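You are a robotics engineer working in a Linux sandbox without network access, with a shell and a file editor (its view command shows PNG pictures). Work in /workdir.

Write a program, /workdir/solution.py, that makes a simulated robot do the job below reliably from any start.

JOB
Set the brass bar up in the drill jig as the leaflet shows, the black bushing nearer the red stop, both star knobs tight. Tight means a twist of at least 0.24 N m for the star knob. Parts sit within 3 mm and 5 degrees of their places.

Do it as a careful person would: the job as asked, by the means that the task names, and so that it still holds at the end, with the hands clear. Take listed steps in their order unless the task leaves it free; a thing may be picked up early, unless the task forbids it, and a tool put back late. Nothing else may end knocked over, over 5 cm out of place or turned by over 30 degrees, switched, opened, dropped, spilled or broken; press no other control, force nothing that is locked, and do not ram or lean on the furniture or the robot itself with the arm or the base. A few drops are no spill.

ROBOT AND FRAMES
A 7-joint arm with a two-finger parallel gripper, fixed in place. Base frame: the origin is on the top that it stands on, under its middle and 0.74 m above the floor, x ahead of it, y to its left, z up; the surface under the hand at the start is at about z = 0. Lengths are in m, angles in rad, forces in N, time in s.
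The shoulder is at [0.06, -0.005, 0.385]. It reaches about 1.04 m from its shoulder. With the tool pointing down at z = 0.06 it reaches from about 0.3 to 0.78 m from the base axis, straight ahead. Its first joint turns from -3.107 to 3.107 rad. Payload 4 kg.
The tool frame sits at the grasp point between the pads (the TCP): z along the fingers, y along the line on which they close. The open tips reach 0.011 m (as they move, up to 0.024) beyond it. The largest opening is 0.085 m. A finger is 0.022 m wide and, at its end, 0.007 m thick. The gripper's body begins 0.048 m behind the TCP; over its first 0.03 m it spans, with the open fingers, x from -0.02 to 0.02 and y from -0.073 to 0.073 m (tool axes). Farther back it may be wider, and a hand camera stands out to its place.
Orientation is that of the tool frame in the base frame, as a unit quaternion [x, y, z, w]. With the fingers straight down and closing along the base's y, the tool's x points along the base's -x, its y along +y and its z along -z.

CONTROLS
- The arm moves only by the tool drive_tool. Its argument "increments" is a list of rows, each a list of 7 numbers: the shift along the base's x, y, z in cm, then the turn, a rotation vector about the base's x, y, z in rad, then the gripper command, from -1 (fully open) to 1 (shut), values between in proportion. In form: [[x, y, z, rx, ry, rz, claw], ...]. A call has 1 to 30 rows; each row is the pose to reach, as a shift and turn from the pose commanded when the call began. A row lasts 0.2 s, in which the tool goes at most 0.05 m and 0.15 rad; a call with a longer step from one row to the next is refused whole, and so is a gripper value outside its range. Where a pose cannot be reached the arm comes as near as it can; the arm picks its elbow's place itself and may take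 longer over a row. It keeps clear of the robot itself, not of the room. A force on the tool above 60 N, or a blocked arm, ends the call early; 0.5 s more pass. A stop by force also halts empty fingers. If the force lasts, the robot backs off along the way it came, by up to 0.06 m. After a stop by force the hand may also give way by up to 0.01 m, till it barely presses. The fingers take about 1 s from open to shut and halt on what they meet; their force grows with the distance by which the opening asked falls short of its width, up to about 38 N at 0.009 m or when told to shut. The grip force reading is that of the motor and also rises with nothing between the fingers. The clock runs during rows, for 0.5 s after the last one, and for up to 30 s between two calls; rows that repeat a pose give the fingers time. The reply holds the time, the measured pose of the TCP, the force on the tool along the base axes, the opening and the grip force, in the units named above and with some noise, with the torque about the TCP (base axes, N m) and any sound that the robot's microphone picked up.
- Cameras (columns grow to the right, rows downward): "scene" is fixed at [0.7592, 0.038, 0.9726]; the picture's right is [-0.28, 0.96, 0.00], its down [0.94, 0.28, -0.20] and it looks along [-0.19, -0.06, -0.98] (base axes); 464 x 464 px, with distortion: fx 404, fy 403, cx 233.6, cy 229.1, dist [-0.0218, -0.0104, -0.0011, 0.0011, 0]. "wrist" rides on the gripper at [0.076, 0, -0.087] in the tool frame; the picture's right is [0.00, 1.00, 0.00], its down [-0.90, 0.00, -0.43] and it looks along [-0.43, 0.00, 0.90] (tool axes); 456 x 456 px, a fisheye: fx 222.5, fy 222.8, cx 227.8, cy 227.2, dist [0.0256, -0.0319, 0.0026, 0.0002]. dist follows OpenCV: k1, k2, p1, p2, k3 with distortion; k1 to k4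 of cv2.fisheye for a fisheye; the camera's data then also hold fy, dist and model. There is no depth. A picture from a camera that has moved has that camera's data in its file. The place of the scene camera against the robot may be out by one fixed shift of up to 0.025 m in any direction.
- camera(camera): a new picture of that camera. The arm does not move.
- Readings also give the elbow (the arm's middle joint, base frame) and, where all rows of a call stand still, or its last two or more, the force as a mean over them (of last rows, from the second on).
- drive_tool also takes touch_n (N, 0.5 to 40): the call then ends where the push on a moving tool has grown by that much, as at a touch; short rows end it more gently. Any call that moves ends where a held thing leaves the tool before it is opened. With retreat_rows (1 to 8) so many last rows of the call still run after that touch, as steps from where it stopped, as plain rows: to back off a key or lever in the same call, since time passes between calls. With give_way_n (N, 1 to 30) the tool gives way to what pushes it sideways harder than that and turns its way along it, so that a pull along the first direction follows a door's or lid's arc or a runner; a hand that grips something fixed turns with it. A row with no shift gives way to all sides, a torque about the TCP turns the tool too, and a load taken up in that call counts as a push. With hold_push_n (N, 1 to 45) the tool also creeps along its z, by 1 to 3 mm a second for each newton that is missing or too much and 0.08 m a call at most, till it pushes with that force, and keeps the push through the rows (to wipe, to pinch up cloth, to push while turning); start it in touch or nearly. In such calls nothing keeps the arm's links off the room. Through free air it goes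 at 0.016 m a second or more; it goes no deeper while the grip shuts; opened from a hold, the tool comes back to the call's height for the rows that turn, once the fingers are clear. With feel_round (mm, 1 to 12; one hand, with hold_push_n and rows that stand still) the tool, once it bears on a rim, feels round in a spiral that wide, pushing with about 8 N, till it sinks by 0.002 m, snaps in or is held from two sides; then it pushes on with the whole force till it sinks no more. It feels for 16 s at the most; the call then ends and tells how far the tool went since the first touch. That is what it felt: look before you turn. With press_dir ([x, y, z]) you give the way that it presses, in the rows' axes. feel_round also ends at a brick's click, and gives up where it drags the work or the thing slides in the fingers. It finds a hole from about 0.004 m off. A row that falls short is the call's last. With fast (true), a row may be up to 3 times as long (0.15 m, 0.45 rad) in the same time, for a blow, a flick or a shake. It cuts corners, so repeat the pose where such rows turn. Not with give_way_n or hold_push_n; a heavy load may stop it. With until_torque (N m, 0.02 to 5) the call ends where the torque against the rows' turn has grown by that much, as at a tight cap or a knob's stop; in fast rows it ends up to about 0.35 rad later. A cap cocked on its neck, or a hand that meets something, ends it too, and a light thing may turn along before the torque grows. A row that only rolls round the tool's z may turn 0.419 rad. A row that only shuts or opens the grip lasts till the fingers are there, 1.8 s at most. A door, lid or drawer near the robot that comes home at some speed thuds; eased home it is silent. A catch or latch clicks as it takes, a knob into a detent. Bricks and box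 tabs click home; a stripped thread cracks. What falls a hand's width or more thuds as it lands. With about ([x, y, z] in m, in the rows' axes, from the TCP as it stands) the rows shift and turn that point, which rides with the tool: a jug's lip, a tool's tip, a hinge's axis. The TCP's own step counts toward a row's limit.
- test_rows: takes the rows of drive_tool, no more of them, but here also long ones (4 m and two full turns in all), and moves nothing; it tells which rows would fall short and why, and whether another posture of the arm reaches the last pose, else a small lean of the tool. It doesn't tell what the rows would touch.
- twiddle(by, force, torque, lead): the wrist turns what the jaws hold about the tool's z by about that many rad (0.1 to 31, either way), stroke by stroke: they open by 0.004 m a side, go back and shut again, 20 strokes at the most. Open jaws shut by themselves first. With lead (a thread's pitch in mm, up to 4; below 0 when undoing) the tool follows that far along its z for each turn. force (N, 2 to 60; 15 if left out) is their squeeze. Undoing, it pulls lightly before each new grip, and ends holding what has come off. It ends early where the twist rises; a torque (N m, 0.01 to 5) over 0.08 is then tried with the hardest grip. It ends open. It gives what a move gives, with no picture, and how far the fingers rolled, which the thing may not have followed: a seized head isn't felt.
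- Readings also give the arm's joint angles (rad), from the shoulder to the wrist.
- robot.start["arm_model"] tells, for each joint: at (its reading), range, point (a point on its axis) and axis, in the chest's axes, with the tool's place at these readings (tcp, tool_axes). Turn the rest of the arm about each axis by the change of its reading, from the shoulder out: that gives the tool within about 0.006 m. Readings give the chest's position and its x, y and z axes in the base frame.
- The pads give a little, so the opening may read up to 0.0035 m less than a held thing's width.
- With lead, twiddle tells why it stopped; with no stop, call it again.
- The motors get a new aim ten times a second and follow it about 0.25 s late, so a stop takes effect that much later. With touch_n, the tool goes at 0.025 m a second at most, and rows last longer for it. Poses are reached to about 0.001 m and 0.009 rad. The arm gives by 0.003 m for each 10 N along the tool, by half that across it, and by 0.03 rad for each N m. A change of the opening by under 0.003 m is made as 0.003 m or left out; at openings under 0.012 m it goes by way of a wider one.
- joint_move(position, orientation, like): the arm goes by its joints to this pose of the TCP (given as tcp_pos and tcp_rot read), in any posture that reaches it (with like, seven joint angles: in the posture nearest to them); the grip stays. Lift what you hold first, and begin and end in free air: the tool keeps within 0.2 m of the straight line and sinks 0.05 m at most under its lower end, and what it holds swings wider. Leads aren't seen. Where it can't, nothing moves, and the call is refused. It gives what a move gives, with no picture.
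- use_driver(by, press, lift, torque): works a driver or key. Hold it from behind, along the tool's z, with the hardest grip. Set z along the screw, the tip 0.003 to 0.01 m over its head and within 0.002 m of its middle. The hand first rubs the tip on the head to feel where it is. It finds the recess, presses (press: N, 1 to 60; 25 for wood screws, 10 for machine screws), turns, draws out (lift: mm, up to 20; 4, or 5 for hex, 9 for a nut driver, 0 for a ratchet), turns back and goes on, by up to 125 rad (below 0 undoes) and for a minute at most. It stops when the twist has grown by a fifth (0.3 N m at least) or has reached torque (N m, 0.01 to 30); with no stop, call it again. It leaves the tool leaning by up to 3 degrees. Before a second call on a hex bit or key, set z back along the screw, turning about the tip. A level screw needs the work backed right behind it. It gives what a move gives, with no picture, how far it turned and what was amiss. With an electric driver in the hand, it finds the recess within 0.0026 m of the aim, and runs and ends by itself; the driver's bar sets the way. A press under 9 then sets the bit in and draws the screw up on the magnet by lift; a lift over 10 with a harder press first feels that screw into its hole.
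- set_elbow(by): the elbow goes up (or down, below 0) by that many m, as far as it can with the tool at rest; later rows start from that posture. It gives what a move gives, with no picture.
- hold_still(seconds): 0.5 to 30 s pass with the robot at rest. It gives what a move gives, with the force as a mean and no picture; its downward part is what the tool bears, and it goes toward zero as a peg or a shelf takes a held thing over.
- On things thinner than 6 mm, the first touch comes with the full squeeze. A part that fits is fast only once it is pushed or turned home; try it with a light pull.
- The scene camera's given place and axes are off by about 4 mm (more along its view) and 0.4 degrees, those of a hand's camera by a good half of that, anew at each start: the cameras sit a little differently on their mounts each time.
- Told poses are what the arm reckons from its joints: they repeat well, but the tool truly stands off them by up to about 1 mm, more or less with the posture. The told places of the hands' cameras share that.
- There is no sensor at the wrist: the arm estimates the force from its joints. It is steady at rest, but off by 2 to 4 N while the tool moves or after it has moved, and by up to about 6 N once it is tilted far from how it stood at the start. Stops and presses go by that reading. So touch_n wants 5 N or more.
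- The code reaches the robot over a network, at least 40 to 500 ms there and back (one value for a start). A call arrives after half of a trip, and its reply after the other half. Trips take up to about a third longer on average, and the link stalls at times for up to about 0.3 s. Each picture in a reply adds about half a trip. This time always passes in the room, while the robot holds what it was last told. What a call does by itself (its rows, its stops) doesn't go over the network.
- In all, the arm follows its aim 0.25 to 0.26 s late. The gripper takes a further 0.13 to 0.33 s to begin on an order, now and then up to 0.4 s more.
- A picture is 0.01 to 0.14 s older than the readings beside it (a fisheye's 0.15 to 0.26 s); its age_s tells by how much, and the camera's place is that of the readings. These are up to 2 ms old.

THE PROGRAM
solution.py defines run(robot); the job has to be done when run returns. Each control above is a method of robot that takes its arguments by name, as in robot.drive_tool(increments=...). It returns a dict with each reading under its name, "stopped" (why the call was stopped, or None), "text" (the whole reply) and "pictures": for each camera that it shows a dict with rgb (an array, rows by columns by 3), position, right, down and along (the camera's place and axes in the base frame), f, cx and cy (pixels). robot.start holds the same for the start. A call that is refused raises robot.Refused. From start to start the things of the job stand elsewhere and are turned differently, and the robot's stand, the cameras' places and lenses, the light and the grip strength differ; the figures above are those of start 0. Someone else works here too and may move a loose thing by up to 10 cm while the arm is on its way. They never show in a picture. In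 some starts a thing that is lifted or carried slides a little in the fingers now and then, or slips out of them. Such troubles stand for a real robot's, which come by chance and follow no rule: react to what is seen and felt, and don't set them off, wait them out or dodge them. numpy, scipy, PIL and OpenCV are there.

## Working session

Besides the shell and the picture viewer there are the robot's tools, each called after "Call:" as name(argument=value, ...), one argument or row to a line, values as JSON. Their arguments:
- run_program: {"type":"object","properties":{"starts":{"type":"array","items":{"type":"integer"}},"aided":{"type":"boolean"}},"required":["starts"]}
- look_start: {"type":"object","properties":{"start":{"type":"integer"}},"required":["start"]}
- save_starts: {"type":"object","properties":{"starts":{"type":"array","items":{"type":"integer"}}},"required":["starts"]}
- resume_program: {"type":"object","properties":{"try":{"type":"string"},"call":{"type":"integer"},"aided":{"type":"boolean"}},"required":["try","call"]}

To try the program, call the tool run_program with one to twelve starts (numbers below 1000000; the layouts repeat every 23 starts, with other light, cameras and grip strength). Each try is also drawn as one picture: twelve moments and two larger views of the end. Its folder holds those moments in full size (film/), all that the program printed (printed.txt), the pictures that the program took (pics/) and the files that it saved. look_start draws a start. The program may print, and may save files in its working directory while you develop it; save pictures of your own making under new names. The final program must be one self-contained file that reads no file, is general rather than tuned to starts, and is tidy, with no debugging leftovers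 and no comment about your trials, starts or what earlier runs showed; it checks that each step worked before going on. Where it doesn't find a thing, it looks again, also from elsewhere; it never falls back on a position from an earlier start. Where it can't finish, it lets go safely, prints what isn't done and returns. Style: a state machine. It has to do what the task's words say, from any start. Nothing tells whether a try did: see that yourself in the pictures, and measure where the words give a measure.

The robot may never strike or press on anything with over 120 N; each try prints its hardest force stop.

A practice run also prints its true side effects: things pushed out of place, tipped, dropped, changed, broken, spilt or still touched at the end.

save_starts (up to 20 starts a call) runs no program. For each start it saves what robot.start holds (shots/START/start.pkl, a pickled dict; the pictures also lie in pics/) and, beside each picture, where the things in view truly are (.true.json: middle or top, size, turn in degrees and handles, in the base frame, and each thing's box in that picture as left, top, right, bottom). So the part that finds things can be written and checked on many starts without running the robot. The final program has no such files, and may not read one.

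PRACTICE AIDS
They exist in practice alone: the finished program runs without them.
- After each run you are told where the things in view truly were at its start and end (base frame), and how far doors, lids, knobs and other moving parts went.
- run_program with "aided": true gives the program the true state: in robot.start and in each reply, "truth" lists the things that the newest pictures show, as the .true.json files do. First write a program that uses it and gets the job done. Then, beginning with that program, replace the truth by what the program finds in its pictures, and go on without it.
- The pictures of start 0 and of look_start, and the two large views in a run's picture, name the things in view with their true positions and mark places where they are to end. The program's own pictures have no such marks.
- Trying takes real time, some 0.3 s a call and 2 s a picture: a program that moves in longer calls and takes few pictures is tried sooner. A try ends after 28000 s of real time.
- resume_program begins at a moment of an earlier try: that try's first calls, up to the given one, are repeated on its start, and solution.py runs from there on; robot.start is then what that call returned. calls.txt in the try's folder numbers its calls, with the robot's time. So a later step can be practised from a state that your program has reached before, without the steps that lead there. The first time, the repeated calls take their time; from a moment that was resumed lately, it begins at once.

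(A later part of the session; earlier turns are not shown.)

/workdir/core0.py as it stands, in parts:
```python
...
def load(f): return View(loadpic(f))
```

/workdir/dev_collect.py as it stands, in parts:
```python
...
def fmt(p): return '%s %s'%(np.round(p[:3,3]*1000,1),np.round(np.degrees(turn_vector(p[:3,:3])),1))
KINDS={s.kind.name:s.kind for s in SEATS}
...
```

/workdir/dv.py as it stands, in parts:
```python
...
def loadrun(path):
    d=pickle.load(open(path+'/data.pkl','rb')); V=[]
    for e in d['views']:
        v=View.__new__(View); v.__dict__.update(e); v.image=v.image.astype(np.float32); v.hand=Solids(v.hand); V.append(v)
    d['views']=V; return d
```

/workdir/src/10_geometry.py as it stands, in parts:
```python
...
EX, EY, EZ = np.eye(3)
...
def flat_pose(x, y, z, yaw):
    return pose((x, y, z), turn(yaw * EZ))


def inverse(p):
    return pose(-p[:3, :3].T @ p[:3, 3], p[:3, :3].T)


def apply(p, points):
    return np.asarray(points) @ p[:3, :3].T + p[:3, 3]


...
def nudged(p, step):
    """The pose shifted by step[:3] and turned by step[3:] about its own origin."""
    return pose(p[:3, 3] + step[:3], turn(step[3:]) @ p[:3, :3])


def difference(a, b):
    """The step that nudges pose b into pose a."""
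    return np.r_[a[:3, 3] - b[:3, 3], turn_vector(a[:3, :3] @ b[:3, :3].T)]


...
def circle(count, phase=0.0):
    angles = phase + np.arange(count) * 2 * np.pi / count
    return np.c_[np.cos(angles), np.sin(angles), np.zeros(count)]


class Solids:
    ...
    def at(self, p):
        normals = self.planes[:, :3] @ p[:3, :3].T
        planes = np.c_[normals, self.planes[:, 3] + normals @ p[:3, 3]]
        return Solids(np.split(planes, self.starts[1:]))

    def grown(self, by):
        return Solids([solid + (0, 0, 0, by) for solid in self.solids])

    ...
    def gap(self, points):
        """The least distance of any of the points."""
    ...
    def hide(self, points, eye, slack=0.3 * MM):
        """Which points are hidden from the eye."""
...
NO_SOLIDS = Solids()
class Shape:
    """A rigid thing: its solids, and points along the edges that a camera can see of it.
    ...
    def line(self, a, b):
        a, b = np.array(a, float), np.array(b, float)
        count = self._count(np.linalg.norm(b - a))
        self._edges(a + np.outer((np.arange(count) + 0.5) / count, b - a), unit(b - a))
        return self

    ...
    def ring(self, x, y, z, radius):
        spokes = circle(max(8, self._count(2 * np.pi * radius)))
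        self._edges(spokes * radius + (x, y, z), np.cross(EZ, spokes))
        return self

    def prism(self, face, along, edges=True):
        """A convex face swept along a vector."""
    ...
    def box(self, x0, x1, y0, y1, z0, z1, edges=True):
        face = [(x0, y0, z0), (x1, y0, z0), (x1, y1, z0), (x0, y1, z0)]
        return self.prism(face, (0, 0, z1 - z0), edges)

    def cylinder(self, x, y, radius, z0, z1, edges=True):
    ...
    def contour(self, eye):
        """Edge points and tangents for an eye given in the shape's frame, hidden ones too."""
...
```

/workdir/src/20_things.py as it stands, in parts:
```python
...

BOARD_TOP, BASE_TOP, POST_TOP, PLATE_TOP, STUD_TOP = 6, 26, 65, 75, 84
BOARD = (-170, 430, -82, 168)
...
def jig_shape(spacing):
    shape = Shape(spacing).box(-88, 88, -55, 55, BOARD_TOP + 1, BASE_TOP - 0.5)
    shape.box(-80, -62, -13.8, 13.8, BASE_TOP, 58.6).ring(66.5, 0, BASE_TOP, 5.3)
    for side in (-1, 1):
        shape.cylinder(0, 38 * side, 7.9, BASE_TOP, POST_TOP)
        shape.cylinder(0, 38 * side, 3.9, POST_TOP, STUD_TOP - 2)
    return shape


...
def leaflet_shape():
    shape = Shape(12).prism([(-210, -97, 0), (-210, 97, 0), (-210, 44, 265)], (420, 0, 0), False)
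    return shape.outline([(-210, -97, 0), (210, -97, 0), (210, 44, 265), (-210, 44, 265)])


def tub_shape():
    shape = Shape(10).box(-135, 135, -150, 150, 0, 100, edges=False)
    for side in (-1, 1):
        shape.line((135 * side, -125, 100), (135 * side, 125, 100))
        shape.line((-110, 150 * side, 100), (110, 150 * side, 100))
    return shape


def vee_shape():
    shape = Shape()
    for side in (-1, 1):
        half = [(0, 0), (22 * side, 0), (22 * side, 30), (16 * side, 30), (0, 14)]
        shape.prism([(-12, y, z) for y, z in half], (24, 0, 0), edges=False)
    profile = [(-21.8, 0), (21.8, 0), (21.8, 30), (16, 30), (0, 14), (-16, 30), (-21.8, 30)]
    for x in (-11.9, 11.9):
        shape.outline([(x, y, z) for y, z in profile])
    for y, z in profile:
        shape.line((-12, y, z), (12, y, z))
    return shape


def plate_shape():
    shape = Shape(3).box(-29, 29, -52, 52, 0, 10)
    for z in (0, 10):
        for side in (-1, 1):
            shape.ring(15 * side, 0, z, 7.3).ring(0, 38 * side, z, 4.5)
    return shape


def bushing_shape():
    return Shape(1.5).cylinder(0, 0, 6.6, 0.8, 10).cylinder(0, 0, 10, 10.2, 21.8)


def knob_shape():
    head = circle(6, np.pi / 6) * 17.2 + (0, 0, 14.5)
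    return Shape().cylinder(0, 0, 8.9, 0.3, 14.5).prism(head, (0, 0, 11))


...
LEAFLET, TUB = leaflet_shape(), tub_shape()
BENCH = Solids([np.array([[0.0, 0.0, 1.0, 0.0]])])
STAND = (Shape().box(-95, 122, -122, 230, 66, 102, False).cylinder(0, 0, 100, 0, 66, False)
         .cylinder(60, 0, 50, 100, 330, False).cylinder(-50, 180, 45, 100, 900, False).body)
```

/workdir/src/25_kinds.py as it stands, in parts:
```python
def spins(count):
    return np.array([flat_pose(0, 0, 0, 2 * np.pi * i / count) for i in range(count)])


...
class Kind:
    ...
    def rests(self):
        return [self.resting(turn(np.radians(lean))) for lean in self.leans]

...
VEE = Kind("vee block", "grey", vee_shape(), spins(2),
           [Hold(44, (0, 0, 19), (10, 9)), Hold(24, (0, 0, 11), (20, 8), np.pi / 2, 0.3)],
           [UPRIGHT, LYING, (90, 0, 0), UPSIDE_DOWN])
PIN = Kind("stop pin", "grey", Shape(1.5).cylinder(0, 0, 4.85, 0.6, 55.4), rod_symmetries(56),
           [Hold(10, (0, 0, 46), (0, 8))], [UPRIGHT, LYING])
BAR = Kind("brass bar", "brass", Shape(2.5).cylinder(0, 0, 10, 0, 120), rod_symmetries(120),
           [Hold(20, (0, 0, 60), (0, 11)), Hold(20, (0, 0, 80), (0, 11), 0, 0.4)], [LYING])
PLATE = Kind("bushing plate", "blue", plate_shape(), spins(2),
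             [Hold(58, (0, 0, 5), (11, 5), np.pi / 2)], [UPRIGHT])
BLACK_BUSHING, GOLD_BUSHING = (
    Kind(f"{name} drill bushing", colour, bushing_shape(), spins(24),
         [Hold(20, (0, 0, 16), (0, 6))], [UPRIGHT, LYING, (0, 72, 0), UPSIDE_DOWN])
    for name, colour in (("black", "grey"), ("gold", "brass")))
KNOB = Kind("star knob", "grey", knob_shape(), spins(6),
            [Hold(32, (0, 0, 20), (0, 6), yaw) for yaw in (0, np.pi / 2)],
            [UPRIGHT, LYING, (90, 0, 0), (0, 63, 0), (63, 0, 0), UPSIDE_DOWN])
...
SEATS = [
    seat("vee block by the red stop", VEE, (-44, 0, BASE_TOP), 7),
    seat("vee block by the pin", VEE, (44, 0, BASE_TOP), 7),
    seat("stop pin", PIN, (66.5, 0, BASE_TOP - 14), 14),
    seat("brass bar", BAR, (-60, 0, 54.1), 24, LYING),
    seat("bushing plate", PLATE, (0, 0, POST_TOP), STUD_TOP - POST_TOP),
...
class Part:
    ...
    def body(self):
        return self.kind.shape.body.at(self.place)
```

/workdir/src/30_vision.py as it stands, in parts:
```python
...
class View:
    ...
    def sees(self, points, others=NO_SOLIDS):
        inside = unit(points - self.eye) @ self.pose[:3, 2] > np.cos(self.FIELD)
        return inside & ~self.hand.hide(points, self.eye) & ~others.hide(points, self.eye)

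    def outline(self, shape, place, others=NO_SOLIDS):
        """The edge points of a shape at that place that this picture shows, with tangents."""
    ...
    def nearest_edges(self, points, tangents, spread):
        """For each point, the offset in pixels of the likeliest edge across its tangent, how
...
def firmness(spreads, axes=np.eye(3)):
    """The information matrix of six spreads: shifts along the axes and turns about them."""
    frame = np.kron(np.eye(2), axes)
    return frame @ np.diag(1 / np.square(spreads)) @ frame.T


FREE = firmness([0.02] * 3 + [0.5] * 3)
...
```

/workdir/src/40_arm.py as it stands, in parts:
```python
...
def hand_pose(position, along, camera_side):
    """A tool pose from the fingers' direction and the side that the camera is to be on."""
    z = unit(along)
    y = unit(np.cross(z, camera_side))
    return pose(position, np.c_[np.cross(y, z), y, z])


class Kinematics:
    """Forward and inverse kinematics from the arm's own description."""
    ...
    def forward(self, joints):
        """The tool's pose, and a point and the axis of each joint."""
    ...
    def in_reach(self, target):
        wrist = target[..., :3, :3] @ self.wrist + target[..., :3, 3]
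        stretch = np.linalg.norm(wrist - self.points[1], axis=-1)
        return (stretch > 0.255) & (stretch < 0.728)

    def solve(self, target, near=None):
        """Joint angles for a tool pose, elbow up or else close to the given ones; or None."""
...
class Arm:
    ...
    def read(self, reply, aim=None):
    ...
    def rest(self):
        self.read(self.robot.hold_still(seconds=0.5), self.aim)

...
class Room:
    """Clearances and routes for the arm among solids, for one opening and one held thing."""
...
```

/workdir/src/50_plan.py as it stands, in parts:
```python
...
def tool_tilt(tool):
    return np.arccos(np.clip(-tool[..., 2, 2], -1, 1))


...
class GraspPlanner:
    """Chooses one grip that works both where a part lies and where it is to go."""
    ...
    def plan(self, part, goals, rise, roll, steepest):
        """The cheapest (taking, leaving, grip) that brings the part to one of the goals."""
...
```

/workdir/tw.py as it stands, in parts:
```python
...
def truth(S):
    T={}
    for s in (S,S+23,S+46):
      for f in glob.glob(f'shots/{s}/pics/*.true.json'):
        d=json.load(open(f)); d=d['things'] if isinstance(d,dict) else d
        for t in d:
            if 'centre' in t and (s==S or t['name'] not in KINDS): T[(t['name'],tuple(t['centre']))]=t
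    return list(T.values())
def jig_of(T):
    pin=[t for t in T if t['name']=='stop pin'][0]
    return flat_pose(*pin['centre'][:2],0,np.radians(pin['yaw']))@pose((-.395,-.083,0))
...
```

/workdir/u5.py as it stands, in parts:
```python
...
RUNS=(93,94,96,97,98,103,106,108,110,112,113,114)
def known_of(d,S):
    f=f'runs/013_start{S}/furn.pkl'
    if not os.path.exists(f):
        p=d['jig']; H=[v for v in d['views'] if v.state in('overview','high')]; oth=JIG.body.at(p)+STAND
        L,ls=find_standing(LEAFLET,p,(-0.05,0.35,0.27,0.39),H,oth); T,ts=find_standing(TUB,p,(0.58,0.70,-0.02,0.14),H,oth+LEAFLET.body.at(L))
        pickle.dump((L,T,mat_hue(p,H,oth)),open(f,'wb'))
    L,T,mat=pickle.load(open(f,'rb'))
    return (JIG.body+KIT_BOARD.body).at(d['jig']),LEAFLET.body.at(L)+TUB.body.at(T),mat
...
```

View /workdir/v/a.png

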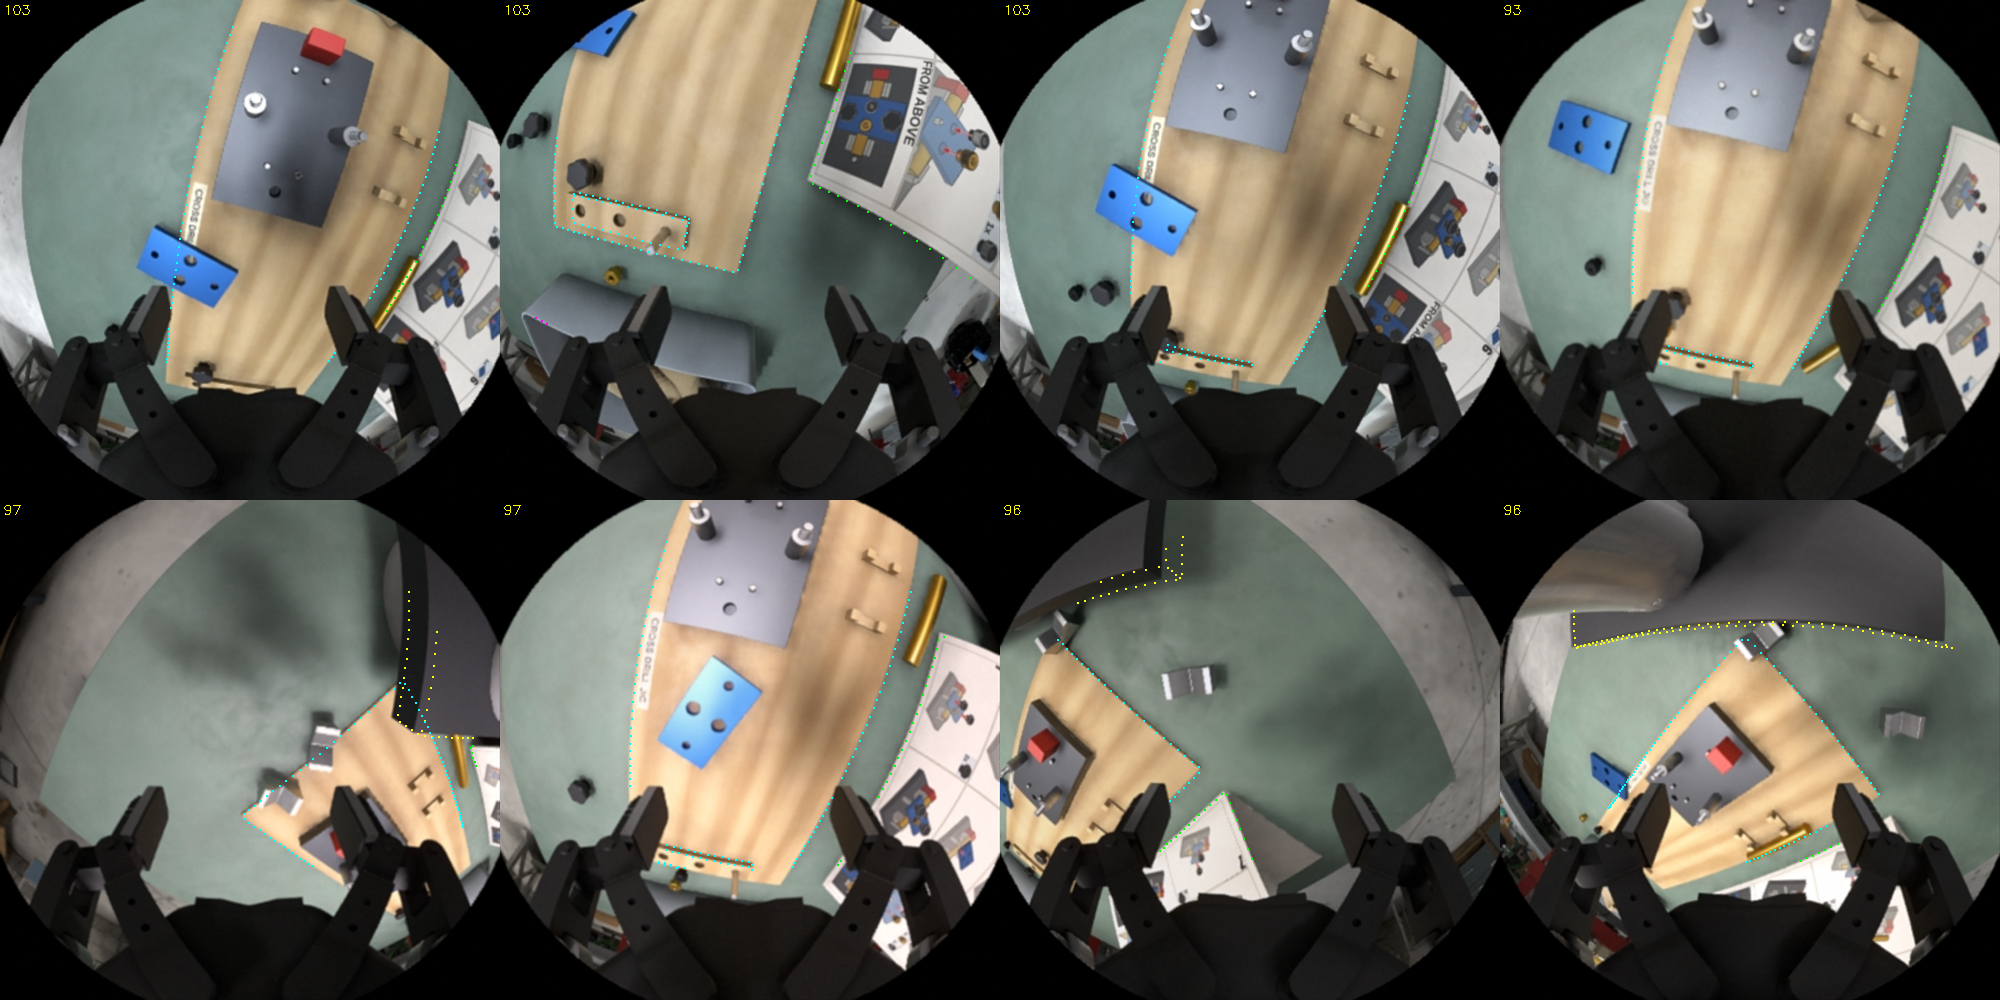

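```bash
cd /workdir && export OMP_NUM_THREADS=1 OPENBLAS_NUM_THREADS=1 && cat > u7.py <<'E'
from u5 import *
D={S:loadrun(f'runs/013_start{S}') for S in RUNS}
for S,d in D.items():
    for v in d['views']: v.pose=v.told@d['correction']; v.image=v.image.astype(np.uint8)
def bundle(make,th,groups,spreads=(2,1.5,1,1,1,1),sig=1.0):
    th=np.array(th,float); th0=th.copy(); counts=[]
    def rec(s,l): c=max(1,int(l/s.spacing+0.37)); counts.append(c); return c
    orig=Shape._count; Shape._count=rec; make(*th)
    def mk(t):
        it=iter(counts); Shape._count=lambda s,l:next(it); return make(*t)
    for sp in spreads:
        sh=mk(th); alt=[mk(th+0.05*e) for e in np.eye(len(th))]; n=len(th); H=np.eye(n)/sig**2; g=(th0-th)/sig**2; sols=[]; tot=[]
        for G in groups:
            A=np.zeros((n+6,n+6)); b=np.zeros(n+6); A[n:,n:]=G['prior']; b[n:]=G['prior']@difference(G['anchor'],G['place']); P=G['place']
            for v in G['views']:
                eye=apply(inverse(P),v.eye); pts,tan=sh.contour(eye); ok=~sh.body.hide(pts,eye)&v.sees(apply(P,pts),G['others'])
                if not ok.any(): continue
                im=v.image; v.image=im.astype(np.float32); W=apply(P,pts[ok]); o,c,sl=v.nearest_edges(W,tan[ok]@P[:3,:3].T,sp); v.image=im
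                w=c/(1+(o/(.7*sp))**2)**2/sp**2; tot+=list(w*sp*sp)
                R=np.c_[np.stack([(((a.contour(eye)[0]-pts)[ok]@P[:3,:3].T)*sl).sum(1)/0.05 for a in alt],1),sl,np.cross(W-P[:3,3],sl)]
                A+=R.T@(R*w[:,None]); b+=R.T@(w*o)
            K=np.linalg.inv(A[n:,n:]); H+=A[:n,:n]-A[:n,n:]@K@A[n:,:n]; g+=b[:n]-A[:n,n:]@K@b[n:]; sols.append((K,A[n:,:n],b[n:]))
        dt=np.linalg.solve(H,g); th+=dt
        for G,(K,B,b) in zip(groups,sols): G['place']=nudged(G['place'],K@(b-B@dt))
        if sp==spreads[0]: s0=np.mean(tot)
    Shape._count=orig; print('  ',th0,'->',th,'+-',np.sqrt(np.diag(np.linalg.inv(H))),'share %.3f'%np.mean(tot),flush=True); return th
def part_groups(*kinds):
    out=[]
    for S,d in D.items():
        floor,furn,mat=known_of(d,S)
        for n,p,i in d['parts']:
            k=KINDS[n]
            if k in kinds:
                flat=p[2,2]>0.99995; a=p.copy()
                if flat: a[2,3]=apply(d['jig'],apply(inverse(d['jig']),p[:3,3])*(1,1,0))[2]+(0.006 if p[2,3]>0.003 else 0)
                out.append(dict(place=p,anchor=a,views=d['views'][i:i+2],others=floor+furn+STAND,prior=firmness([.01,.01,.0007,.001,.001,.3]) if flat else FREE))
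    return out
def vee(hx,hy,top,lip,root):
    shape=Shape()
    for side in (-1,1): shape.prism([(-hx,y,z) for y,z in [(0,0),(hy*side,0),(hy*side,top),(lip*side,top),(0,root)]],(2*hx,0,0),edges=False)
    pr=[(-hy,0),(hy,0),(hy,top),(lip,top),(0,root),(-lip,top),(-hy,top)]
    for x in (-hx,hx): shape.outline([(x,y,z) for y,z in pr])
    for y,z in pr: shape.line((-hx,y,z),(hx,y,z))
    return shape
def plate(hx,hy,t,bx,br,sy,sr):
    s=Shape(3).box(-hx,hx,-hy,hy,0,t)
    for z in (0,t):
        for side in (-1,1): s.ring(bx*side,0,z,br).ring(0,sy*side,z,sr)
    return s
def bush(r,z0,R,z1,z2,h): return Shape(1.5).cylinder(0,0,r,z0,z1).cylinder(0,0,R,z1,z2).ring(0,0,z2,h)
def knob(r,z0,R,z1,z2): return Shape().cylinder(0,0,r,z0,z1).prism(circle(6,np.pi/6)*R+(0,0,z1),(0,0,z2-z1))
def jig(hx,hy,z0,z1,sx0,sx1,sy,sz,px,pr,py,r1,z2,r2,z3,dx,dy,dr,dz):
    s=Shape(2.5).box(-hx,hx,-hy,hy,z0,z1).box(sx0,sx1,-sy,sy,z1,sz).ring(px,0,z1,pr)
    for side in (-1,1):
        s.cylinder(0,py*side,r1,z1,z2).cylinder(0,py*side,r2,z2,z3)
        for q in (-1,1): s.cylinder(dx*q,dy*side,dr,z1,dz)
    return s
if __name__=='__main__':
  if sys.argv[1]=='a':
    print('vee'); bundle(vee,(11.9,21.8,30,16,14),part_groups(VEE))
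    print('plate'); bundle(plate,(29,52,10,15,7.3,38,4.5),part_groups(PLATE))
    for k in (BLACK_BUSHING,GOLD_BUSHING): print(k.name); bundle(bush,(6.6,.8,10,10.1,21.8,3),part_groups(k))
    print('knob'); bundle(knob,(8.9,.3,17.2,14.5,25.5),part_groups(KNOB))
    print('pin'); bundle(lambda r,z:Shape(1.5).cylinder(0,0,r,0.6,z),(4.85,55.4),part_groups(PIN))
    print('bar'); bundle(lambda r,z:Shape(2.5).cylinder(0,0,r,0,z),(10,120),part_groups(BAR))
  else:
    print('jig'); bundle(jig,(88,55,7,25.5,-80,-62,13.8,58.6,66.5,5.3,38,7.9,65,3.9,82,44,14,2.5,31),[dict(place=d['jig'],anchor=d['jig'],views=[v for v in d['views'] if v.state=='calibrate_camera'],others=NO_SOLIDS,prior=firmness([.01,.01,.001,.002,.002,.3])) for d in D.values()])
    print('stand'); G=[dict(place=np.eye(4),anchor=np.eye(4),views=[v for v in d['views'] if v.eye[0]<0.36],others=NO_SOLIDS,prior=firmness([.0005]*3+[.001]*3)) for d in D.values()]
    bundle(lambda *a:Shape(5).box(-95,*a),(122,-130,220,66,102),G,(6,5,4,3,2,2,1.5),5)
    G=[]; G2=[]
    for S,d in D.items():
        L,T,mat=pickle.load(open(f'runs/013_start{S}/furn.pkl','rb')); V=[v for v in d['views'] if v.state in('overview','high','survey')]
        G.append(dict(place=L,anchor=L*(np.arange(16).reshape(4,4)!=11),views=V,others=STAND,prior=firmness([.02,.02,.0005,.001,.001,.3]))); G2.append(dict(place=T,anchor=T*(np.arange(16).reshape(4,4)!=11),views=V,others=STAND,prior=G[0]['prior']))
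    print('leaflet'); bundle(lambda w,z0,y1,z1:Shape(12).prism([(-w,-97,0),(-w,97,0),(-w,y1,z1)],(2*w,0,0),False).outline([(-w,-97,z0),(w,-97,z0),(w,y1,z1),(-w,y1,z1)]),(210,1,44,265),G,(3,2,2,1.5,1),3)
    print([fmt(difference_:=inverse(g['anchor'])@g['place']) for g in G])
    def tub(a,b,z):
        s=Shape(10).box(-a,a,-b,b,0,z,edges=False)
        for side in (-1,1): s.line((a*side,-125,z),(a*side,125,z)).line((-110,b*side,z),(110,b*side,z))
        return s
    print('tub'); bundle(tub,(135,150,100),G2,(3,2,2,1.5,1),3); print([fmt(inverse(d['jig'])@g['place']) for g,d in zip(G2,D.values())])
E
(python u7.py a > /tmp/a 2>&1 & python u7.py b > /tmp/b 2>&1; wait; cat /tmp/a /tmp/b)
```

```text
vee
   [11.9 21.8 30.  16.  14. ] -> [11.83 21.86 29.58 16.   13.55] +- [0.02 0.02 0.12 0.03 0.15] share 0.379
plate
   [29.  52.  10.  15.   7.3 38.   4.5] -> [28.85 51.88  9.51 15.    7.15 37.98  4.36] +- [0.02 0.03 0.12 0.05 0.04 0.07 0.05] share 0.700
black drill bushing
   [ 6.6  0.8 10.  10.1 21.8  3. ] -> [ 6.73  1.03  9.94  9.62 21.56  3.07] +- [0.1  0.29 0.03 0.24 0.21 0.07] share 0.442
gold drill bushing
   [ 6.6  0.8 10.  10.1 21.8  3. ] -> [ 6.68  0.87  9.96  9.93 21.55  3.45] +- [0.11 0.29 0.03 0.25 0.22 0.08] share 0.361
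knob
   [ 8.9  0.3 17.2 14.5 25.5] -> [ 9.37 -0.68 17.45 14.32 24.61] +- [0.1  0.22 0.03 0.19 0.16] share 0.366
pin
   [ 4.85 55.4 ] -> [ 4.91 55.43] +- [0.03 0.22] share 0.331
bar
   [ 10. 120.] -> [  9.77 119.54] +- [0.02 0.14] share 0.557
jig
   [ 88.   55.    7.   25.5 -80.  -62.   13.8  58.6  66.5   5.3  38.    7.9  65.    3.9  82.   44.   14.    2.5  31. ] -> [ 87.97  54.85   6.86  25.55 -79.96 -62.14  13.62  58.91  66.63   5.15  38.11   7.79  64.28   3.77  82.01  44.95  14.01   2.36  32.82] +- [0.02 0.01 0.28 0.24 0.05 0.04 0.03 0.24 0.07 0.05 0.02 0.02 0.24 0.02 0.24 0.03 0.03 0.02 0.25] share 0.476
stand
   [ 122. -130.  220.   66.  102.] -> [ 120.86 -129.86  216.04   67.87  101.65] +- [0.18 0.2  0.26 0.2  0.2 ] share 0.442
leaflet
   [210.   1.  44. 265.] -> [210.33   5.15  49.85 259.09] +- [0.1  0.19 0.33 0.61] share 0.652
['[ 1.8 -2.2  0.7] [-0.  -0.  -0.5]', '[ 0.6 -0.9  0.5] [ 0.  -0.  -0.4]', '[-1.4 -1.6 -0.2] [ 0.  -0.   0.1]', '[-1.5 -4.   0.5] [-0.  -0.  -0.2]', '[-4.4 -3.1  0.2] [-0.  -0.  -0.2]', '[-1.8 -3.5 -0.5] [ 0. -0.  0.]', '[-3.  -3.3 -0.6] [-0.   0.  -0.2]', '[-1.8 -0.9  0.1] [ 0.   0.  -0.1]', '[-2.2 -0.8  0.2] [-0.   0.   0.1]', '[-2.7  0.7 -0.4] [0.  0.  0.2]', '[-1.1 -0.7 -0.4] [0. 0. 0.]', '[-0.9 -0.9 -0.1] [ 0.  -0.  -0.1]']
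tub
   [135. 150. 100.] -> [133.3  148.52  99.25] +- [0.23 0.14 0.26] share 0.637
['[636.2  65.5   0.7] [-0.  0. -0.]', '[636.4  65.4   0.1] [ 0.  0. -0.]', '[636.5  64.1   1.3] [ 0. -0.  0.]', '[636.   65.6   1.4] [-0.   0.   0.1]', '[639.6  64.2   1.7] [ 0.   0.  -0.3]', '[637.1  65.1   1.8] [-0. -0. -0.]', '[637.5  66.9  -0.2] [ 0.   0.  -0.2]', '[636.4  65.1  -0.3] [ 0.   0.  -0.1]', '[635.   65.7   1.1] [-0.  -0.   0.2]', '[637.3  63.7   0.6] [ 0. -0. -0.]', '[635.7  65.5   2.3] [ 0.  -0.   0.1]', '[637.1  66.6   0.9] [ 0.   0.  -0.1]']
```

```bash
cd /workdir && export OMP_NUM_THREADS=1 OPENBLAS_NUM_THREADS=1 && python - <<'E'
p='src/20_things.py'; s=open(p).read()
def rep(a,b):
    global s
    assert a in s,a; s=s.replace(a,b)
rep('''    shape = Shape(spacing).box(-88, 88, -55, 55, BOARD_TOP + 1, BASE_TOP - 0.5)
    shape.box(-80, -62, -13.8, 13.8, BASE_TOP, 58.6).ring(66.5, 0, BASE_TOP, 5.3)
    for side in (-1, 1):
        shape.cylinder(0, 38 * side, 7.9, BASE_TOP, POST_TOP)
        shape.cylinder(0, 38 * side, 3.9, POST_TOP, STUD_TOP - 2)
''','''    shape = Shape(spacing).box(-88, 88, -54.9, 54.9, BOARD_TOP + 1, BASE_TOP - 0.3)
    shape.box(-80, -62.1, -13.7, 13.7, BASE_TOP, 59).ring(66.6, 0, BASE_TOP - 0.3, 5.2)
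    for side in (-1, 1):
        shape.cylinder(0, 38 * side, 7.8, BASE_TOP, POST_TOP - 0.5)
        shape.cylinder(0, 38 * side, 3.8, POST_TOP, STUD_TOP - 1.8)
        for x in (-45, 45):
            shape.cylinder(x, 14 * side, 2.4, BASE_TOP, DOWEL_TOP)
''')
rep('BOARD_TOP, BASE_TOP, POST_TOP, PLATE_TOP, STUD_TOP = 6, 26, 65, 75, 84','BOARD_TOP, BASE_TOP, DOWEL_TOP, POST_TOP, PLATE_TOP, STUD_TOP = 6, 26, 33, 65, 75, 84')
rep('''    shape = Shape(12).prism([(-210, -97, 0), (-210, 97, 0), (-210, 44, 265)], (420, 0, 0), False)
    return shape.outline([(-210, -97, 0), (210, -97, 0), (210, 44, 265), (-210, 44, 265)])''','''    """The leaflet leans on a rest. The space behind it is kept out of as well."""
    shape = Shape(12).prism([(-211, -100, 0), (-211, 97, 0), (-211, 52, 263)], (422, 0, 0), False)
    shape.box(-350, 500, 110, 600, 0, 260, edges=False)
    return shape.outline([(-210, -97, 5), (210, -97, 5), (210, 50, 259), (-210, 50, 259)])''')
rep('''.box(-135, 135, -150, 150, 0, 100, edges=False)''','''.box(-134, 134, -149, 149, 0, 100, edges=False)''')
rep('''        shape.line((135 * side, -125, 100), (135 * side, 125, 100))
        shape.line((-110, 150 * side, 100), (110, 150 * side, 100))''','''        shape.line((133.5 * side, -125, 99), (133.5 * side, 125, 99))
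        shape.line((-110, 148.5 * side, 99), (110, 148.5 * side, 99))''')
rep('''        half = [(0, 0), (22 * side, 0), (22 * side, 30), (16 * side, 30), (0, 14)]
        shape.prism([(-12, y, z) for y, z in half], (24, 0, 0), edges=False)
    profile = [(-21.8, 0), (21.8, 0), (21.8, 30), (16, 30), (0, 14), (-16, 30), (-21.8, 30)]
    for x in (-11.9, 11.9):
        shape.outline([(x, y, z) for y, z in profile])
    for y, z in profile:
        shape.line((-12, y, z), (12, y, z))''','''        half = [(0, 0), (21.9 * side, 0), (21.9 * side, 29.8), (16 * side, 29.8), (0, 13.8)]
        shape.prism([(-11.9, y, z) for y, z in half], (23.8, 0, 0), edges=False)
    profile = [(-21.9, 0), (21.9, 0), (21.9, 29.8), (16, 29.8), (0, 13.8), (-16, 29.8), (-21.9, 29.8)]
    for x in (-11.85, 11.85):
        shape.outline([(x, y, z) for y, z in profile])
    for y, z in profile:
        shape.line((-11.9, y, z), (11.9, y, z))''')
rep('''    shape = Shape(3).box(-29, 29, -52, 52, 0, 10)
    for z in (0, 10):
        for side in (-1, 1):
            shape.ring(15 * side, 0, z, 7.3).ring(0, 38 * side, z, 4.5)''','''    shape = Shape(3).box(-28.85, 28.85, -51.9, 51.9, 0.2, 9.8)
    for z in (0.2, 9.8):
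        for side in (-1, 1):
            shape.ring(15 * side, 0, z, 7.15).ring(0, 38 * side, z, 4.35)''')
rep('''def bushing_shape():
    return Shape(1.5).cylinder(0, 0, 6.6, 0.8, 10).cylinder(0, 0, 10, 10.2, 21.8)''','''def bushing_shape(bore):
    return Shape(1.5).cylinder(0, 0, 6.7, 1, 10).cylinder(0, 0, 9.95, 10, 21.8).ring(0, 0, 21.8, bore)''')
rep('''    head = circle(6, np.pi / 6) * 17.2 + (0, 0, 14.5)
    return Shape().cylinder(0, 0, 8.9, 0.3, 14.5).prism(head, (0, 0, 11))''','''    head = circle(6, np.pi / 6) * 17.45 + (0, 0, 14.8)
    return Shape().cylinder(0, 0, 9.2, 0, 14.8).prism(head, (0, 0, 10.4))''')
rep('box(-95, 122, -122, 230, 66, 102, False)','box(-95, 122, -131, 218, 66, 102, False)')
open(p,'w').write(s)
p='src/25_kinds.py'; s=open(p).read()
rep('cylinder(0, 0, 4.85, 0.6, 55.4)','cylinder(0, 0, 4.9, 0.5, 55.5)')
rep('cylinder(0, 0, 10, 0, 120)','cylinder(0, 0, 9.8, 0.2, 119.8)')
rep('bushing_shape(), spins(24),','bushing_shape(bore), spins(24),')
rep('for name, colour in (("black", "grey"), ("gold", "brass")))','for name, colour, bore in (("black", "grey", 3.05), ("gold", "brass", 3.45)))')
rep('(-44, 0, BASE_TOP), 7)','(-45, 0, BASE_TOP), DOWEL_TOP - BASE_TOP)'); rep('(44, 0, BASE_TOP), 7)','(45, 0, BASE_TOP), DOWEL_TOP - BASE_TOP)'); rep('(66.5, 0, BASE_TOP - 14)','(66.6, 0, BASE_TOP - 14)')
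open(p,'w').write(s)
E
rm runs/013*/furn.pkl; cat > u8.py <<'E'
from u5 import *
for S in map(int,sys.argv[1:]):
    d=loadrun(f'runs/013_start{S}'); J=d['jig']; floor,furn,mat=known_of(d,S); F=BENCH+floor+furn.grown(0.003); K=Kinematics(d['start'])
    parts=[Part(KINDS[n],p) for n,p,_ in d['parts']]; out=[]
    for s in SEATS:
        p=[p for p in parts if p.kind is s.kind and not p.seat][0]
        W=F
        for o in parts:
            if o is not p: W=W+(o.body if o.seat else o.body.grown(0.002))
        t=time.time(); G=GraspPlanner(K,W); b,c=G.plan(p,[J@s.place],s.depth+0.008,0,0.02 if s.kind is KNOB else 0.65); tag=''
        if not b:
            tag='S'; b,c=G.plan(p,[J@flat_pose(.2,.03,.006,0)@y@s.kind.rests[0] for y in spins(1 if s.kind.is_round else 6)],0.02,0,1.15)
        out.append('%s%s %s(%.0f)'%(tag,s.kind.name[:3],'%.1f/%.0f/%.0f'%(c,np.degrees(tool_tilt(b[0].tool)),np.degrees(tool_tilt(b[1].tool))) if b else 'NONE',time.time()-t))
        p.seat=s; p.place=J@s.place
    print(S,' '.join(out),flush=True)
E
(python u8.py 93 94 96 97 98 103 > /tmp/a 2>&1 & python u8.py 106 108 110 112 113 114 > /tmp/b 2>&1; wait; cat /tmp/a /tmp/b); python - <<'E'
from dv import *
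d=loadrun('runs/010_start0'); v=d['views'][-1]
for t in v.truth:
    if 'centre' in t and t['name'] in KINDS: print(t['name'],apply(inverse(v.jig),t['centre'])*1000,t['yaw'])
E
```

```text
93 vee 0.2/0/0(0) vee 0.4/20/20(0) sto 0.2/0/0(1) bra 1.0/10/10(10) bus 0.2/0/0(0) bla 0.3/0/0(1) gol 0.4/0/0(1) sta 0.1/0/0(0) Ssta NONE(1)
94 vee 0.4/20/20(0) vee 0.3/10/10(0) sto 0.2/0/0(1) bra 1.6/18/10(7) bus 0.3/0/0(0) Sbla NONE(2) gol 0.4/0/0(1) Ssta NONE(1) Ssta NONE(1)
96 vee 0.5/20/20(0) Svee 3.4/50/50(2) sto 0.2/0/0(1) bra 1.0/10/10(5) bus 0.3/7/10(0) bla 0.7/10/10(1) Sgol NONE(2) sta 0.1/0/0(0) Ssta NONE(0)
97 vee 0.3/18/10(0) vee 0.1/0/0(0) sto 0.2/0/0(1) bra 1.5/20/20(3) bus 0.3/0/0(0) Sbla NONE(3) Sgol NONE(3) Ssta 0.0/0/0(3) sta 0.7/0/0(1)
98 vee 0.2/0/0(0) vee 0.1/0/0(0) sto 0.2/0/0(1) bra 1.0/10/10(7) bus 0.2/5/0(0) bla 0.3/0/0(0) gol 0.4/0/0(0) Ssta NONE(1) Ssta 1.0/20/50(1)
103 vee 0.5/26/20(0) vee 0.1/0/0(0) sto 0.2/0/0(1) Sbra NONE(6) bus 0.3/0/0(0) bla 0.3/0/0(1) Sgol NONE(1) sta 0.1/0/0(0) sta 0.1/0/0(0)
106 vee 0.2/10/10(0) Svee 2.6/40/40(2) sto 0.2/0/0(1) bra 0.9/10/10(7) bus 0.4/0/0(0) bla 0.3/0/0(1) gol 0.4/0/0(1) sta 0.1/0/0(0) sta 0.1/0/0(0)
108 vee 0.2/7/10(0) vee 0.3/20/20(0) sto 0.2/0/0(1) bra 1.0/10/10(8) bus 0.3/15/10(0) Sbla 1.4/29/60(0) Sgol NONE(1) sta 0.1/0/0(0) Ssta NONE(1)
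110 vee 0.2/0/0(0) vee 0.1/0/0(0) sto 0.2/0/0(1) bra 1.4/10/10(7) bus 0.4/0/0(0) Sbla NONE(1) gol 1.0/20/20(2) sta 0.1/0/0(0) sta 0.1/0/0(0)
112 Svee NONE(1) vee 0.1/10/10(0) sto 0.2/0/0(1) bra 1.0/10/10(5) bus 0.8/10/10(0) bla 0.5/10/10(1) gol 0.5/10/10(2) Ssta 1.4/20/20(2) Ssta NONE(2)
113 vee 0.2/0/0(0) vee 0.1/0/0(0) sto 0.2/0/0(1) bra 1.0/5/10(11) bus 0.3/0/0(0) Sbla NONE(1) Sgol NONE(0) sta 0.1/0/0(0) Ssta 1.7/30/30(2)
114 vee 0.4/25/10(0) vee 0.6/30/30(0) sto 0.2/0/0(1) bra 1.0/10/10(11) bus 0.2/0/0(0) bla 2.0/20/20(2) gol 0.4/0/0(1) sta 0.1/0/0(0) Ssta 1.3/39/50(1)
vee block [44.98 -0.18 42.35] 44.0
vee block [-45.53   1.18  41.78] 44.0
stop pin [66.91  0.55 41.49] -30.0
brass bar [ 0.35  0.47 55.07] -136.0
bushing plate [-0.46  1.13 71.07] 45.0
black drill bushing [-14.64   1.1   76.98] -180.0
gold drill bushing [15.06  1.12 77.17] -45.0
star knob [ 0.11 38.55 89.18] -155.0
star knob [ -0.54 -37.11  88.96] 146.0
```

```bash
cd /workdir && export OMP_NUM_THREADS=1 OPENBLAS_NUM_THREADS=1 && python - <<'E'
from u5 import *
for S in (93,94,96):
    d=loadrun(f'runs/013_start{S}'); J=d['jig']; L,T,mat=pickle.load(open(f'runs/013_start{S}/furn.pkl','rb')); print(fmt(inverse(J)@L),fmt(inverse(J)@T))
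    print([(n[:5],(apply(inverse(J),apply(p,KINDS[n].middle))*1000).round()) for n,p,_ in d['parts']])
    K=Kinematics(d['start']); print(d['start']['arm_model']['at'],K.wrist,K.points[1])
    for n,p,_ in d['parts']:
        if n=='star knob':
            for side in circle(4):
                t=hand_pose(apply(p,(0,0,.02)),-EZ,side); print(K.in_reach(t),K.solve(t) is not None,round(Room(K,TUB.body.at(T),.05).gap(t)*1000),round(Room(K,LEAFLET.body.at(L),.05).gap(t)*1000),end=' | ')
            print()
E
```

```text
[179.5 345.3  -0.1] [ 0.  -0.   1.8] [554.5 -32.7  -0. ] [  0.   0. -15.]
[('star ', array([282., -21.,  18.])), ('gold ', array([329., -30.,  18.])), ('star ', array([ 457., -166.,   13.])), ('black', array([ 266., -134.,   12.])), ('bushi', array([ 108., -159.,    6.])), ('vee b', array([-138.,  -73.,   21.])), ('vee b', array([-112.,  107.,   21.])), ('brass', array([317., 215.,  11.])), ('stop ', array([395.,  82.,  35.]))]
[-0.04573, 0.39095, 0.60615, 1.58005, -0.23161, 1.2439, -2.45027] [ 0.   -0.   -0.31] [ 0.06 -0.01  0.38]
True True 35 209 | True True 61 209 | True True 73 209 | True True 61 209 | 
False False -48 337 | False False -37 336 | False False -48 337 | False False -37 336 | 
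[164.5 342.2   2.4] [-0.   0.  -0.9] [554.5 -32.7  -0. ] [  0.   0. -15.]
[('bushi', array([173., -38.,  11.])), ('gold ', array([ 308., -174.,   11.])), ('star ', array([ 370., -101.,   16.])), ('black', array([462.,   8.,  10.])), ('stop ', array([395.,  83.,  36.])), ('star ', array([ 444., -170.,   11.])), ('brass', array([-45., 162.,  15.])), ('vee b', array([-137.,   95.,   21.])), ('vee b', array([-127.,    8.,   21.]))]
[-0.12915, 0.59708, -0.80774, 1.42279, 0.43476, 1.30463, 2.43631] [-0.   -0.   -0.31] [ 0.06 -0.01  0.38]
True True -24 272 | True True -21 272 | True True -24 272 | True True -21 272 | 
False False -49 324 | False False -26 325 | False False -49 324 | False False -26 325 | 
[ 40.9 311.2  -1.1] [ 0. -0.  2.] [592.7 -45.5   0. ] [  0.  -0. -15.]
[('star ', array([270.,  45.,  18.])), ('stop ', array([395.,  83.,  34.])), ('star ', array([466.,  16.,  19.])), ('black', array([409., -70.,  18.])), ('gold ', array([ 450., -126.,   12.])), ('bushi', array([ 195., -117.,    9.])), ('brass', array([ -6., 155.,  17.])), ('vee b', array([-241.,   97.,   14.])), ('vee b', array([-182.,  -64.,   18.]))]
[0.15097, 0.62396, 0.73705, 1.59994, -0.45675, 1.09711, -2.437] [ 0.   -0.   -0.31] [ 0.06 -0.01  0.38]
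True True 118 127 | True True 142 128 | True True 130 127 | True True 104 128 | 
True True -49 168 | True True -48 163 | True True -49 168 | True True -48 186 | 
```

```bash
cd /workdir && export OMP_NUM_THREADS=1 OPENBLAS_NUM_THREADS=1 && sed -i 's/\[(-211, -100, 0), (-211, 97, 0), (-211, 52, 263)\], (422, 0, 0)/[(-210, -99.9, 0), (-210, 97, 0), (-210, 50, 259)], (420, 0, 0)/; s/box(-134, 134, -149, 149, 0, 100, edges=False)/box(-133.5, 133.5, -148.5, 148.5, 0, 99, edges=False)/' src/20_things.py && rm runs/013*/furn.pkl; (python u8.py 93 94 96 97 98 103 > /tmp/a 2>&1 & python u8.py 106 108 110 112 113 114 > /tmp/b 2>&1; wait; cat /tmp/a /tmp/b)
```

```text
93 vee 0.2/0/0(0) vee 0.4/20/20(0) sto 0.2/0/0(1) bra 1.0/10/10(11) bus 0.2/0/0(0) bla 0.3/0/0(1) gol 0.4/0/0(1) sta 0.1/0/0(0) Ssta 0.3/20/20(1)
94 vee 0.4/20/20(0) vee 0.3/10/10(0) sto 0.2/0/0(1) bra 1.6/18/10(6) bus 0.3/0/0(0) bla 0.5/0/0(1) gol 0.4/0/0(1) Ssta 1.0/18/50(1) Ssta 0.2/20/20(1)
96 vee 0.5/20/20(0) Svee 3.4/50/50(2) sto 0.2/0/0(1) bra 1.0/10/10(8) bus 0.3/7/10(0) bla 0.5/10/10(1) gol 0.5/10/10(2) sta 0.1/0/0(0) Ssta NONE(1)
97 vee 0.3/18/10(0) vee 0.1/0/0(0) sto 0.2/0/0(1) bra 1.5/20/20(2) bus 0.3/0/0(0) bla 0.3/0/0(0) gol 0.6/0/0(2) Ssta 0.0/0/0(3) sta 0.1/0/0(0)
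98 vee 0.2/0/0(0) vee 0.1/0/0(0) sto 0.2/0/0(1) bra 1.0/10/10(6) bus 0.2/5/0(0) bla 0.3/0/0(0) gol 0.4/0/0(0) Ssta 0.2/10/10(1) Ssta 1.0/20/50(1)
103 vee 0.5/26/20(0) vee 0.1/0/0(0) sto 0.2/0/0(1) Sbra NONE(6) bus 0.3/0/0(0) bla 0.3/0/0(1) gol 0.6/10/10(1) sta 0.1/0/0(0) sta 0.1/0/0(0)
106 vee 0.2/10/10(0) Svee 2.6/40/40(2) sto 0.2/0/0(1) bra 0.9/10/10(6) bus 0.4/0/0(0) bla 0.3/0/0(1) gol 0.4/0/0(1) sta 0.1/0/0(0) sta 0.1/0/0(0)
108 vee 0.2/7/10(0) vee 0.3/20/20(0) sto 0.2/0/0(1) bra 1.0/10/10(9) bus 0.3/15/10(0) Sbla 1.4/29/60(1) gol 0.6/10/10(1) sta 0.1/0/0(0) sta 0.4/0/0(1)
110 vee 0.2/0/0(0) vee 0.1/0/0(0) sto 0.2/0/0(1) bra 1.4/10/10(6) bus 0.4/0/0(0) bla 0.5/10/10(1) gol 0.9/20/20(2) sta 0.1/0/0(0) sta 0.1/0/0(0)
112 Svee NONE(1) vee 0.1/10/10(0) sto 0.2/0/0(1) bra 1.0/10/10(5) bus 0.8/10/10(0) bla 0.5/10/10(1) gol 0.5/10/10(2) sta 0.2/0/0(0) Ssta 0.0/0/0(1)
113 vee 0.2/0/0(0) vee 0.1/0/0(0) sto 0.2/0/0(1) bra 1.0/5/10(11) bus 0.3/0/0(0) bla 0.8/20/20(2) Sgol NONE(0) sta 0.1/0/0(0) Ssta 0.1/10/10(1)
114 vee 0.4/25/10(0) vee 0.6/30/30(0) sto 0.2/0/0(1) bra 1.0/10/10(8) bus 0.2/0/0(0) bla 0.5/10/10(1) gol 0.4/0/0(1) sta 0.1/0/0(0) Ssta 1.3/39/50(1)
```

```bash
cd /workdir && export OMP_NUM_THREADS=1 OPENBLAS_NUM_THREADS=1 && python - <<'E'
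from tw import *
st=pickle.load(open('shots/0/start.pkl','rb')); m=st['arm_model']; print(m['range']); K=Kinematics(st); print(K.points*1000,K.wrist)
for q4 in (2.4,2.46,2.5,2.57):
    q=np.array([0,.3,0,q4,0,.5,0]); t,p,_=K.forward(q); print(q4,np.linalg.norm(apply(t,K.wrist)-K.points[1]))
for S in range(23):
    J=jig_of(truth(S)); print(S,fmt(J),[round(np.linalg.norm(apply(J,(0,y,.095+.31))-K.points[1]),3) for y in (.038,-.038)])
mx=0
for f in glob.glob('runs/01[03]*'):
    d=pickle.load(open(f+'/data.pkl','rb')); mx=max(mx,max(c[2]['joint angles'][3] for c in d['calls'] if 'joint angles' in c[2]))
print(mx)
E
grep -E "twiddle|down" runs/010_start0/log.txt | cut -c1-420 | tail -9
```

```text
[[-3.05433, 3.05433], [-2.19911, 2.19911], [-3.05433, 3.05433], [0.03491, 2.53073], [-3.05433, 3.05433], [-2.04204, 2.04204], [-3.05433, 3.05433]]
[[  60.     -0.28  256.5 ]
 [  60.2    -5.68  384.8 ]
 [ 166.4    -7.23  566.6 ]
 [ 275.6     2.61  746.2 ]
 [ 433.55 -118.43  683.9 ]
 [ 512.17 -182.4   653.2 ]
 [ 512.37 -182.3   485.8 ]] [ 0.   -0.   -0.31]
2.4 0.284299294860975
2.46 0.26544611801525947
2.5 0.252904236313247
2.57 0.23109613846298027
0 [440.4 -44.    0. ] [ 0.  0. 45.] [np.float64(0.354), np.float64(0.413)]
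1 [405.4 -80.    0. ] [ 0.  0. 45.] [np.float64(0.322), np.float64(0.386)]
2 [405.4 -80.    0. ] [ 0.  0. 45.] [np.float64(0.322), np.float64(0.386)]
3 [343. 280.   0.] [ 0.  0. 90.] [np.float64(0.377), np.float64(0.43)]
4 [309.  -16.4   0. ] [  0.   0. -45.] [np.float64(0.277), np.float64(0.226)]
5 [334.4 -80.    0. ] [ 0.  0. 45.] [np.float64(0.253), np.float64(0.318)]
6 [ 280. -343.    0.] [0. 0. 0.] [np.float64(0.372), np.float64(0.435)]
7 [ 230. -343.    0.] [0. 0. 0.] [np.float64(0.345), np.float64(0.412)]
8 [440.4 -44.    0. ] [ 0.  0. 45.] [np.float64(0.354), np.float64(0.413)]
9 [440.4 -45.    0. ] [ 0.  0. 45.] [np.float64(0.354), np.float64(0.413)]
10 [ 280. -343.    0.] [0. 0. 0.] [np.float64(0.372), np.float64(0.435)]
11 [405.4  -9.    0. ] [ 0.  0. 45.] [np.float64(0.32), np.float64(0.374)]
12 [ 280. -343.    0.] [0. 0. 0.] [np.float64(0.372), np.float64(0.435)]
13 [ 280. -343.    0.] [0. 0. 0.] [np.float64(0.372), np.float64(0.435)]
14 [ 280. -243.    0.] [0. 0. 0.] [np.float64(0.297), np.float64(0.353)]
15 [440.4 -45.    0. ] [ 0.  0. 45.] [np.float64(0.354), np.float64(0.413)]
16 [369.4  26.    0. ] [ 0.  0. 45.] [np.float64(0.289), np.float64(0.337)]
17 [405.4  -9.    0. ] [ 0.  0. 45.] [np.float64(0.32), np.float64(0.374)]
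18 [ 280. -343.    0.] [0. 0. 0.] [np.float64(0.372), np.float64(0.435)]
19 [ 280. -343.    0.] [0. 0. 0.] [np.float64(0.372), np.float64(0.435)]
20 [309.  -16.4   0. ] [  0.   0. -45.] [np.float64(0.277), np.float64(0.226)]
21 [440.4 -44.    0. ] [ 0.  0. 45.] [np.float64(0.354), np.float64(0.413)]
22 [405.4  -9.    0. ] [ 0.  0. 45.] [np.float64(0.32), np.float64(0.374)]
2.463
289|528 twiddle [   0.8   -0.     4.6    7.5   -6.1 2088.9] 0.048 [-0.13, -0.11, -0.25] 0, 1.0]]
292|590 twiddle [   1.6   -0.1    3.2    7.7   11.  2082.5] 0.048 [-0.08, 0.0, -0.01] 0, 1.0]]
295|647 twiddle [    1.5     0.5     2.3    -4.6     2.8 -2499.9] 0.0476 [0.08, 0.08, -0.09] 0, 1.0]]
298|661 twiddle [    1.7     0.5     2.5    -5.1     0.1 -2687.1] 0.048 [-0.21, 0.04, -0.08] 0, 1.0]]
329|702 down [ 0.2 -0.   6.6 -0.7 -3.2 -0.6] [-1.4 -0.3  0.4] stopped in row 9: the force on the tool changed by as much as was aske
332|766 twiddle [   -0.5     0.1     4.6    -1.6    -8.6 -1049.4] 0.048 [0.0, 0.03, -0.09] 0, 1.0]]
335|829 twiddle [   -0.4    -0.1     3.7    15.6   -10.5 -1044.9] 0.048 [-0.08, -0.06, -0.11] 0, 1.0]]
338|901 twiddle [ -0.7  -0.3   2.5   9.9 -11.7 629.8] 0.048 [-0.11, -0.01, -0.05] 0, 1.0]]
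341|915 twiddle [ -0.3   0.1   2.7   9.5 -10.3 486.4] 0.048 [-0.07, -0.19, 0.0] 0, 1.0]]
```

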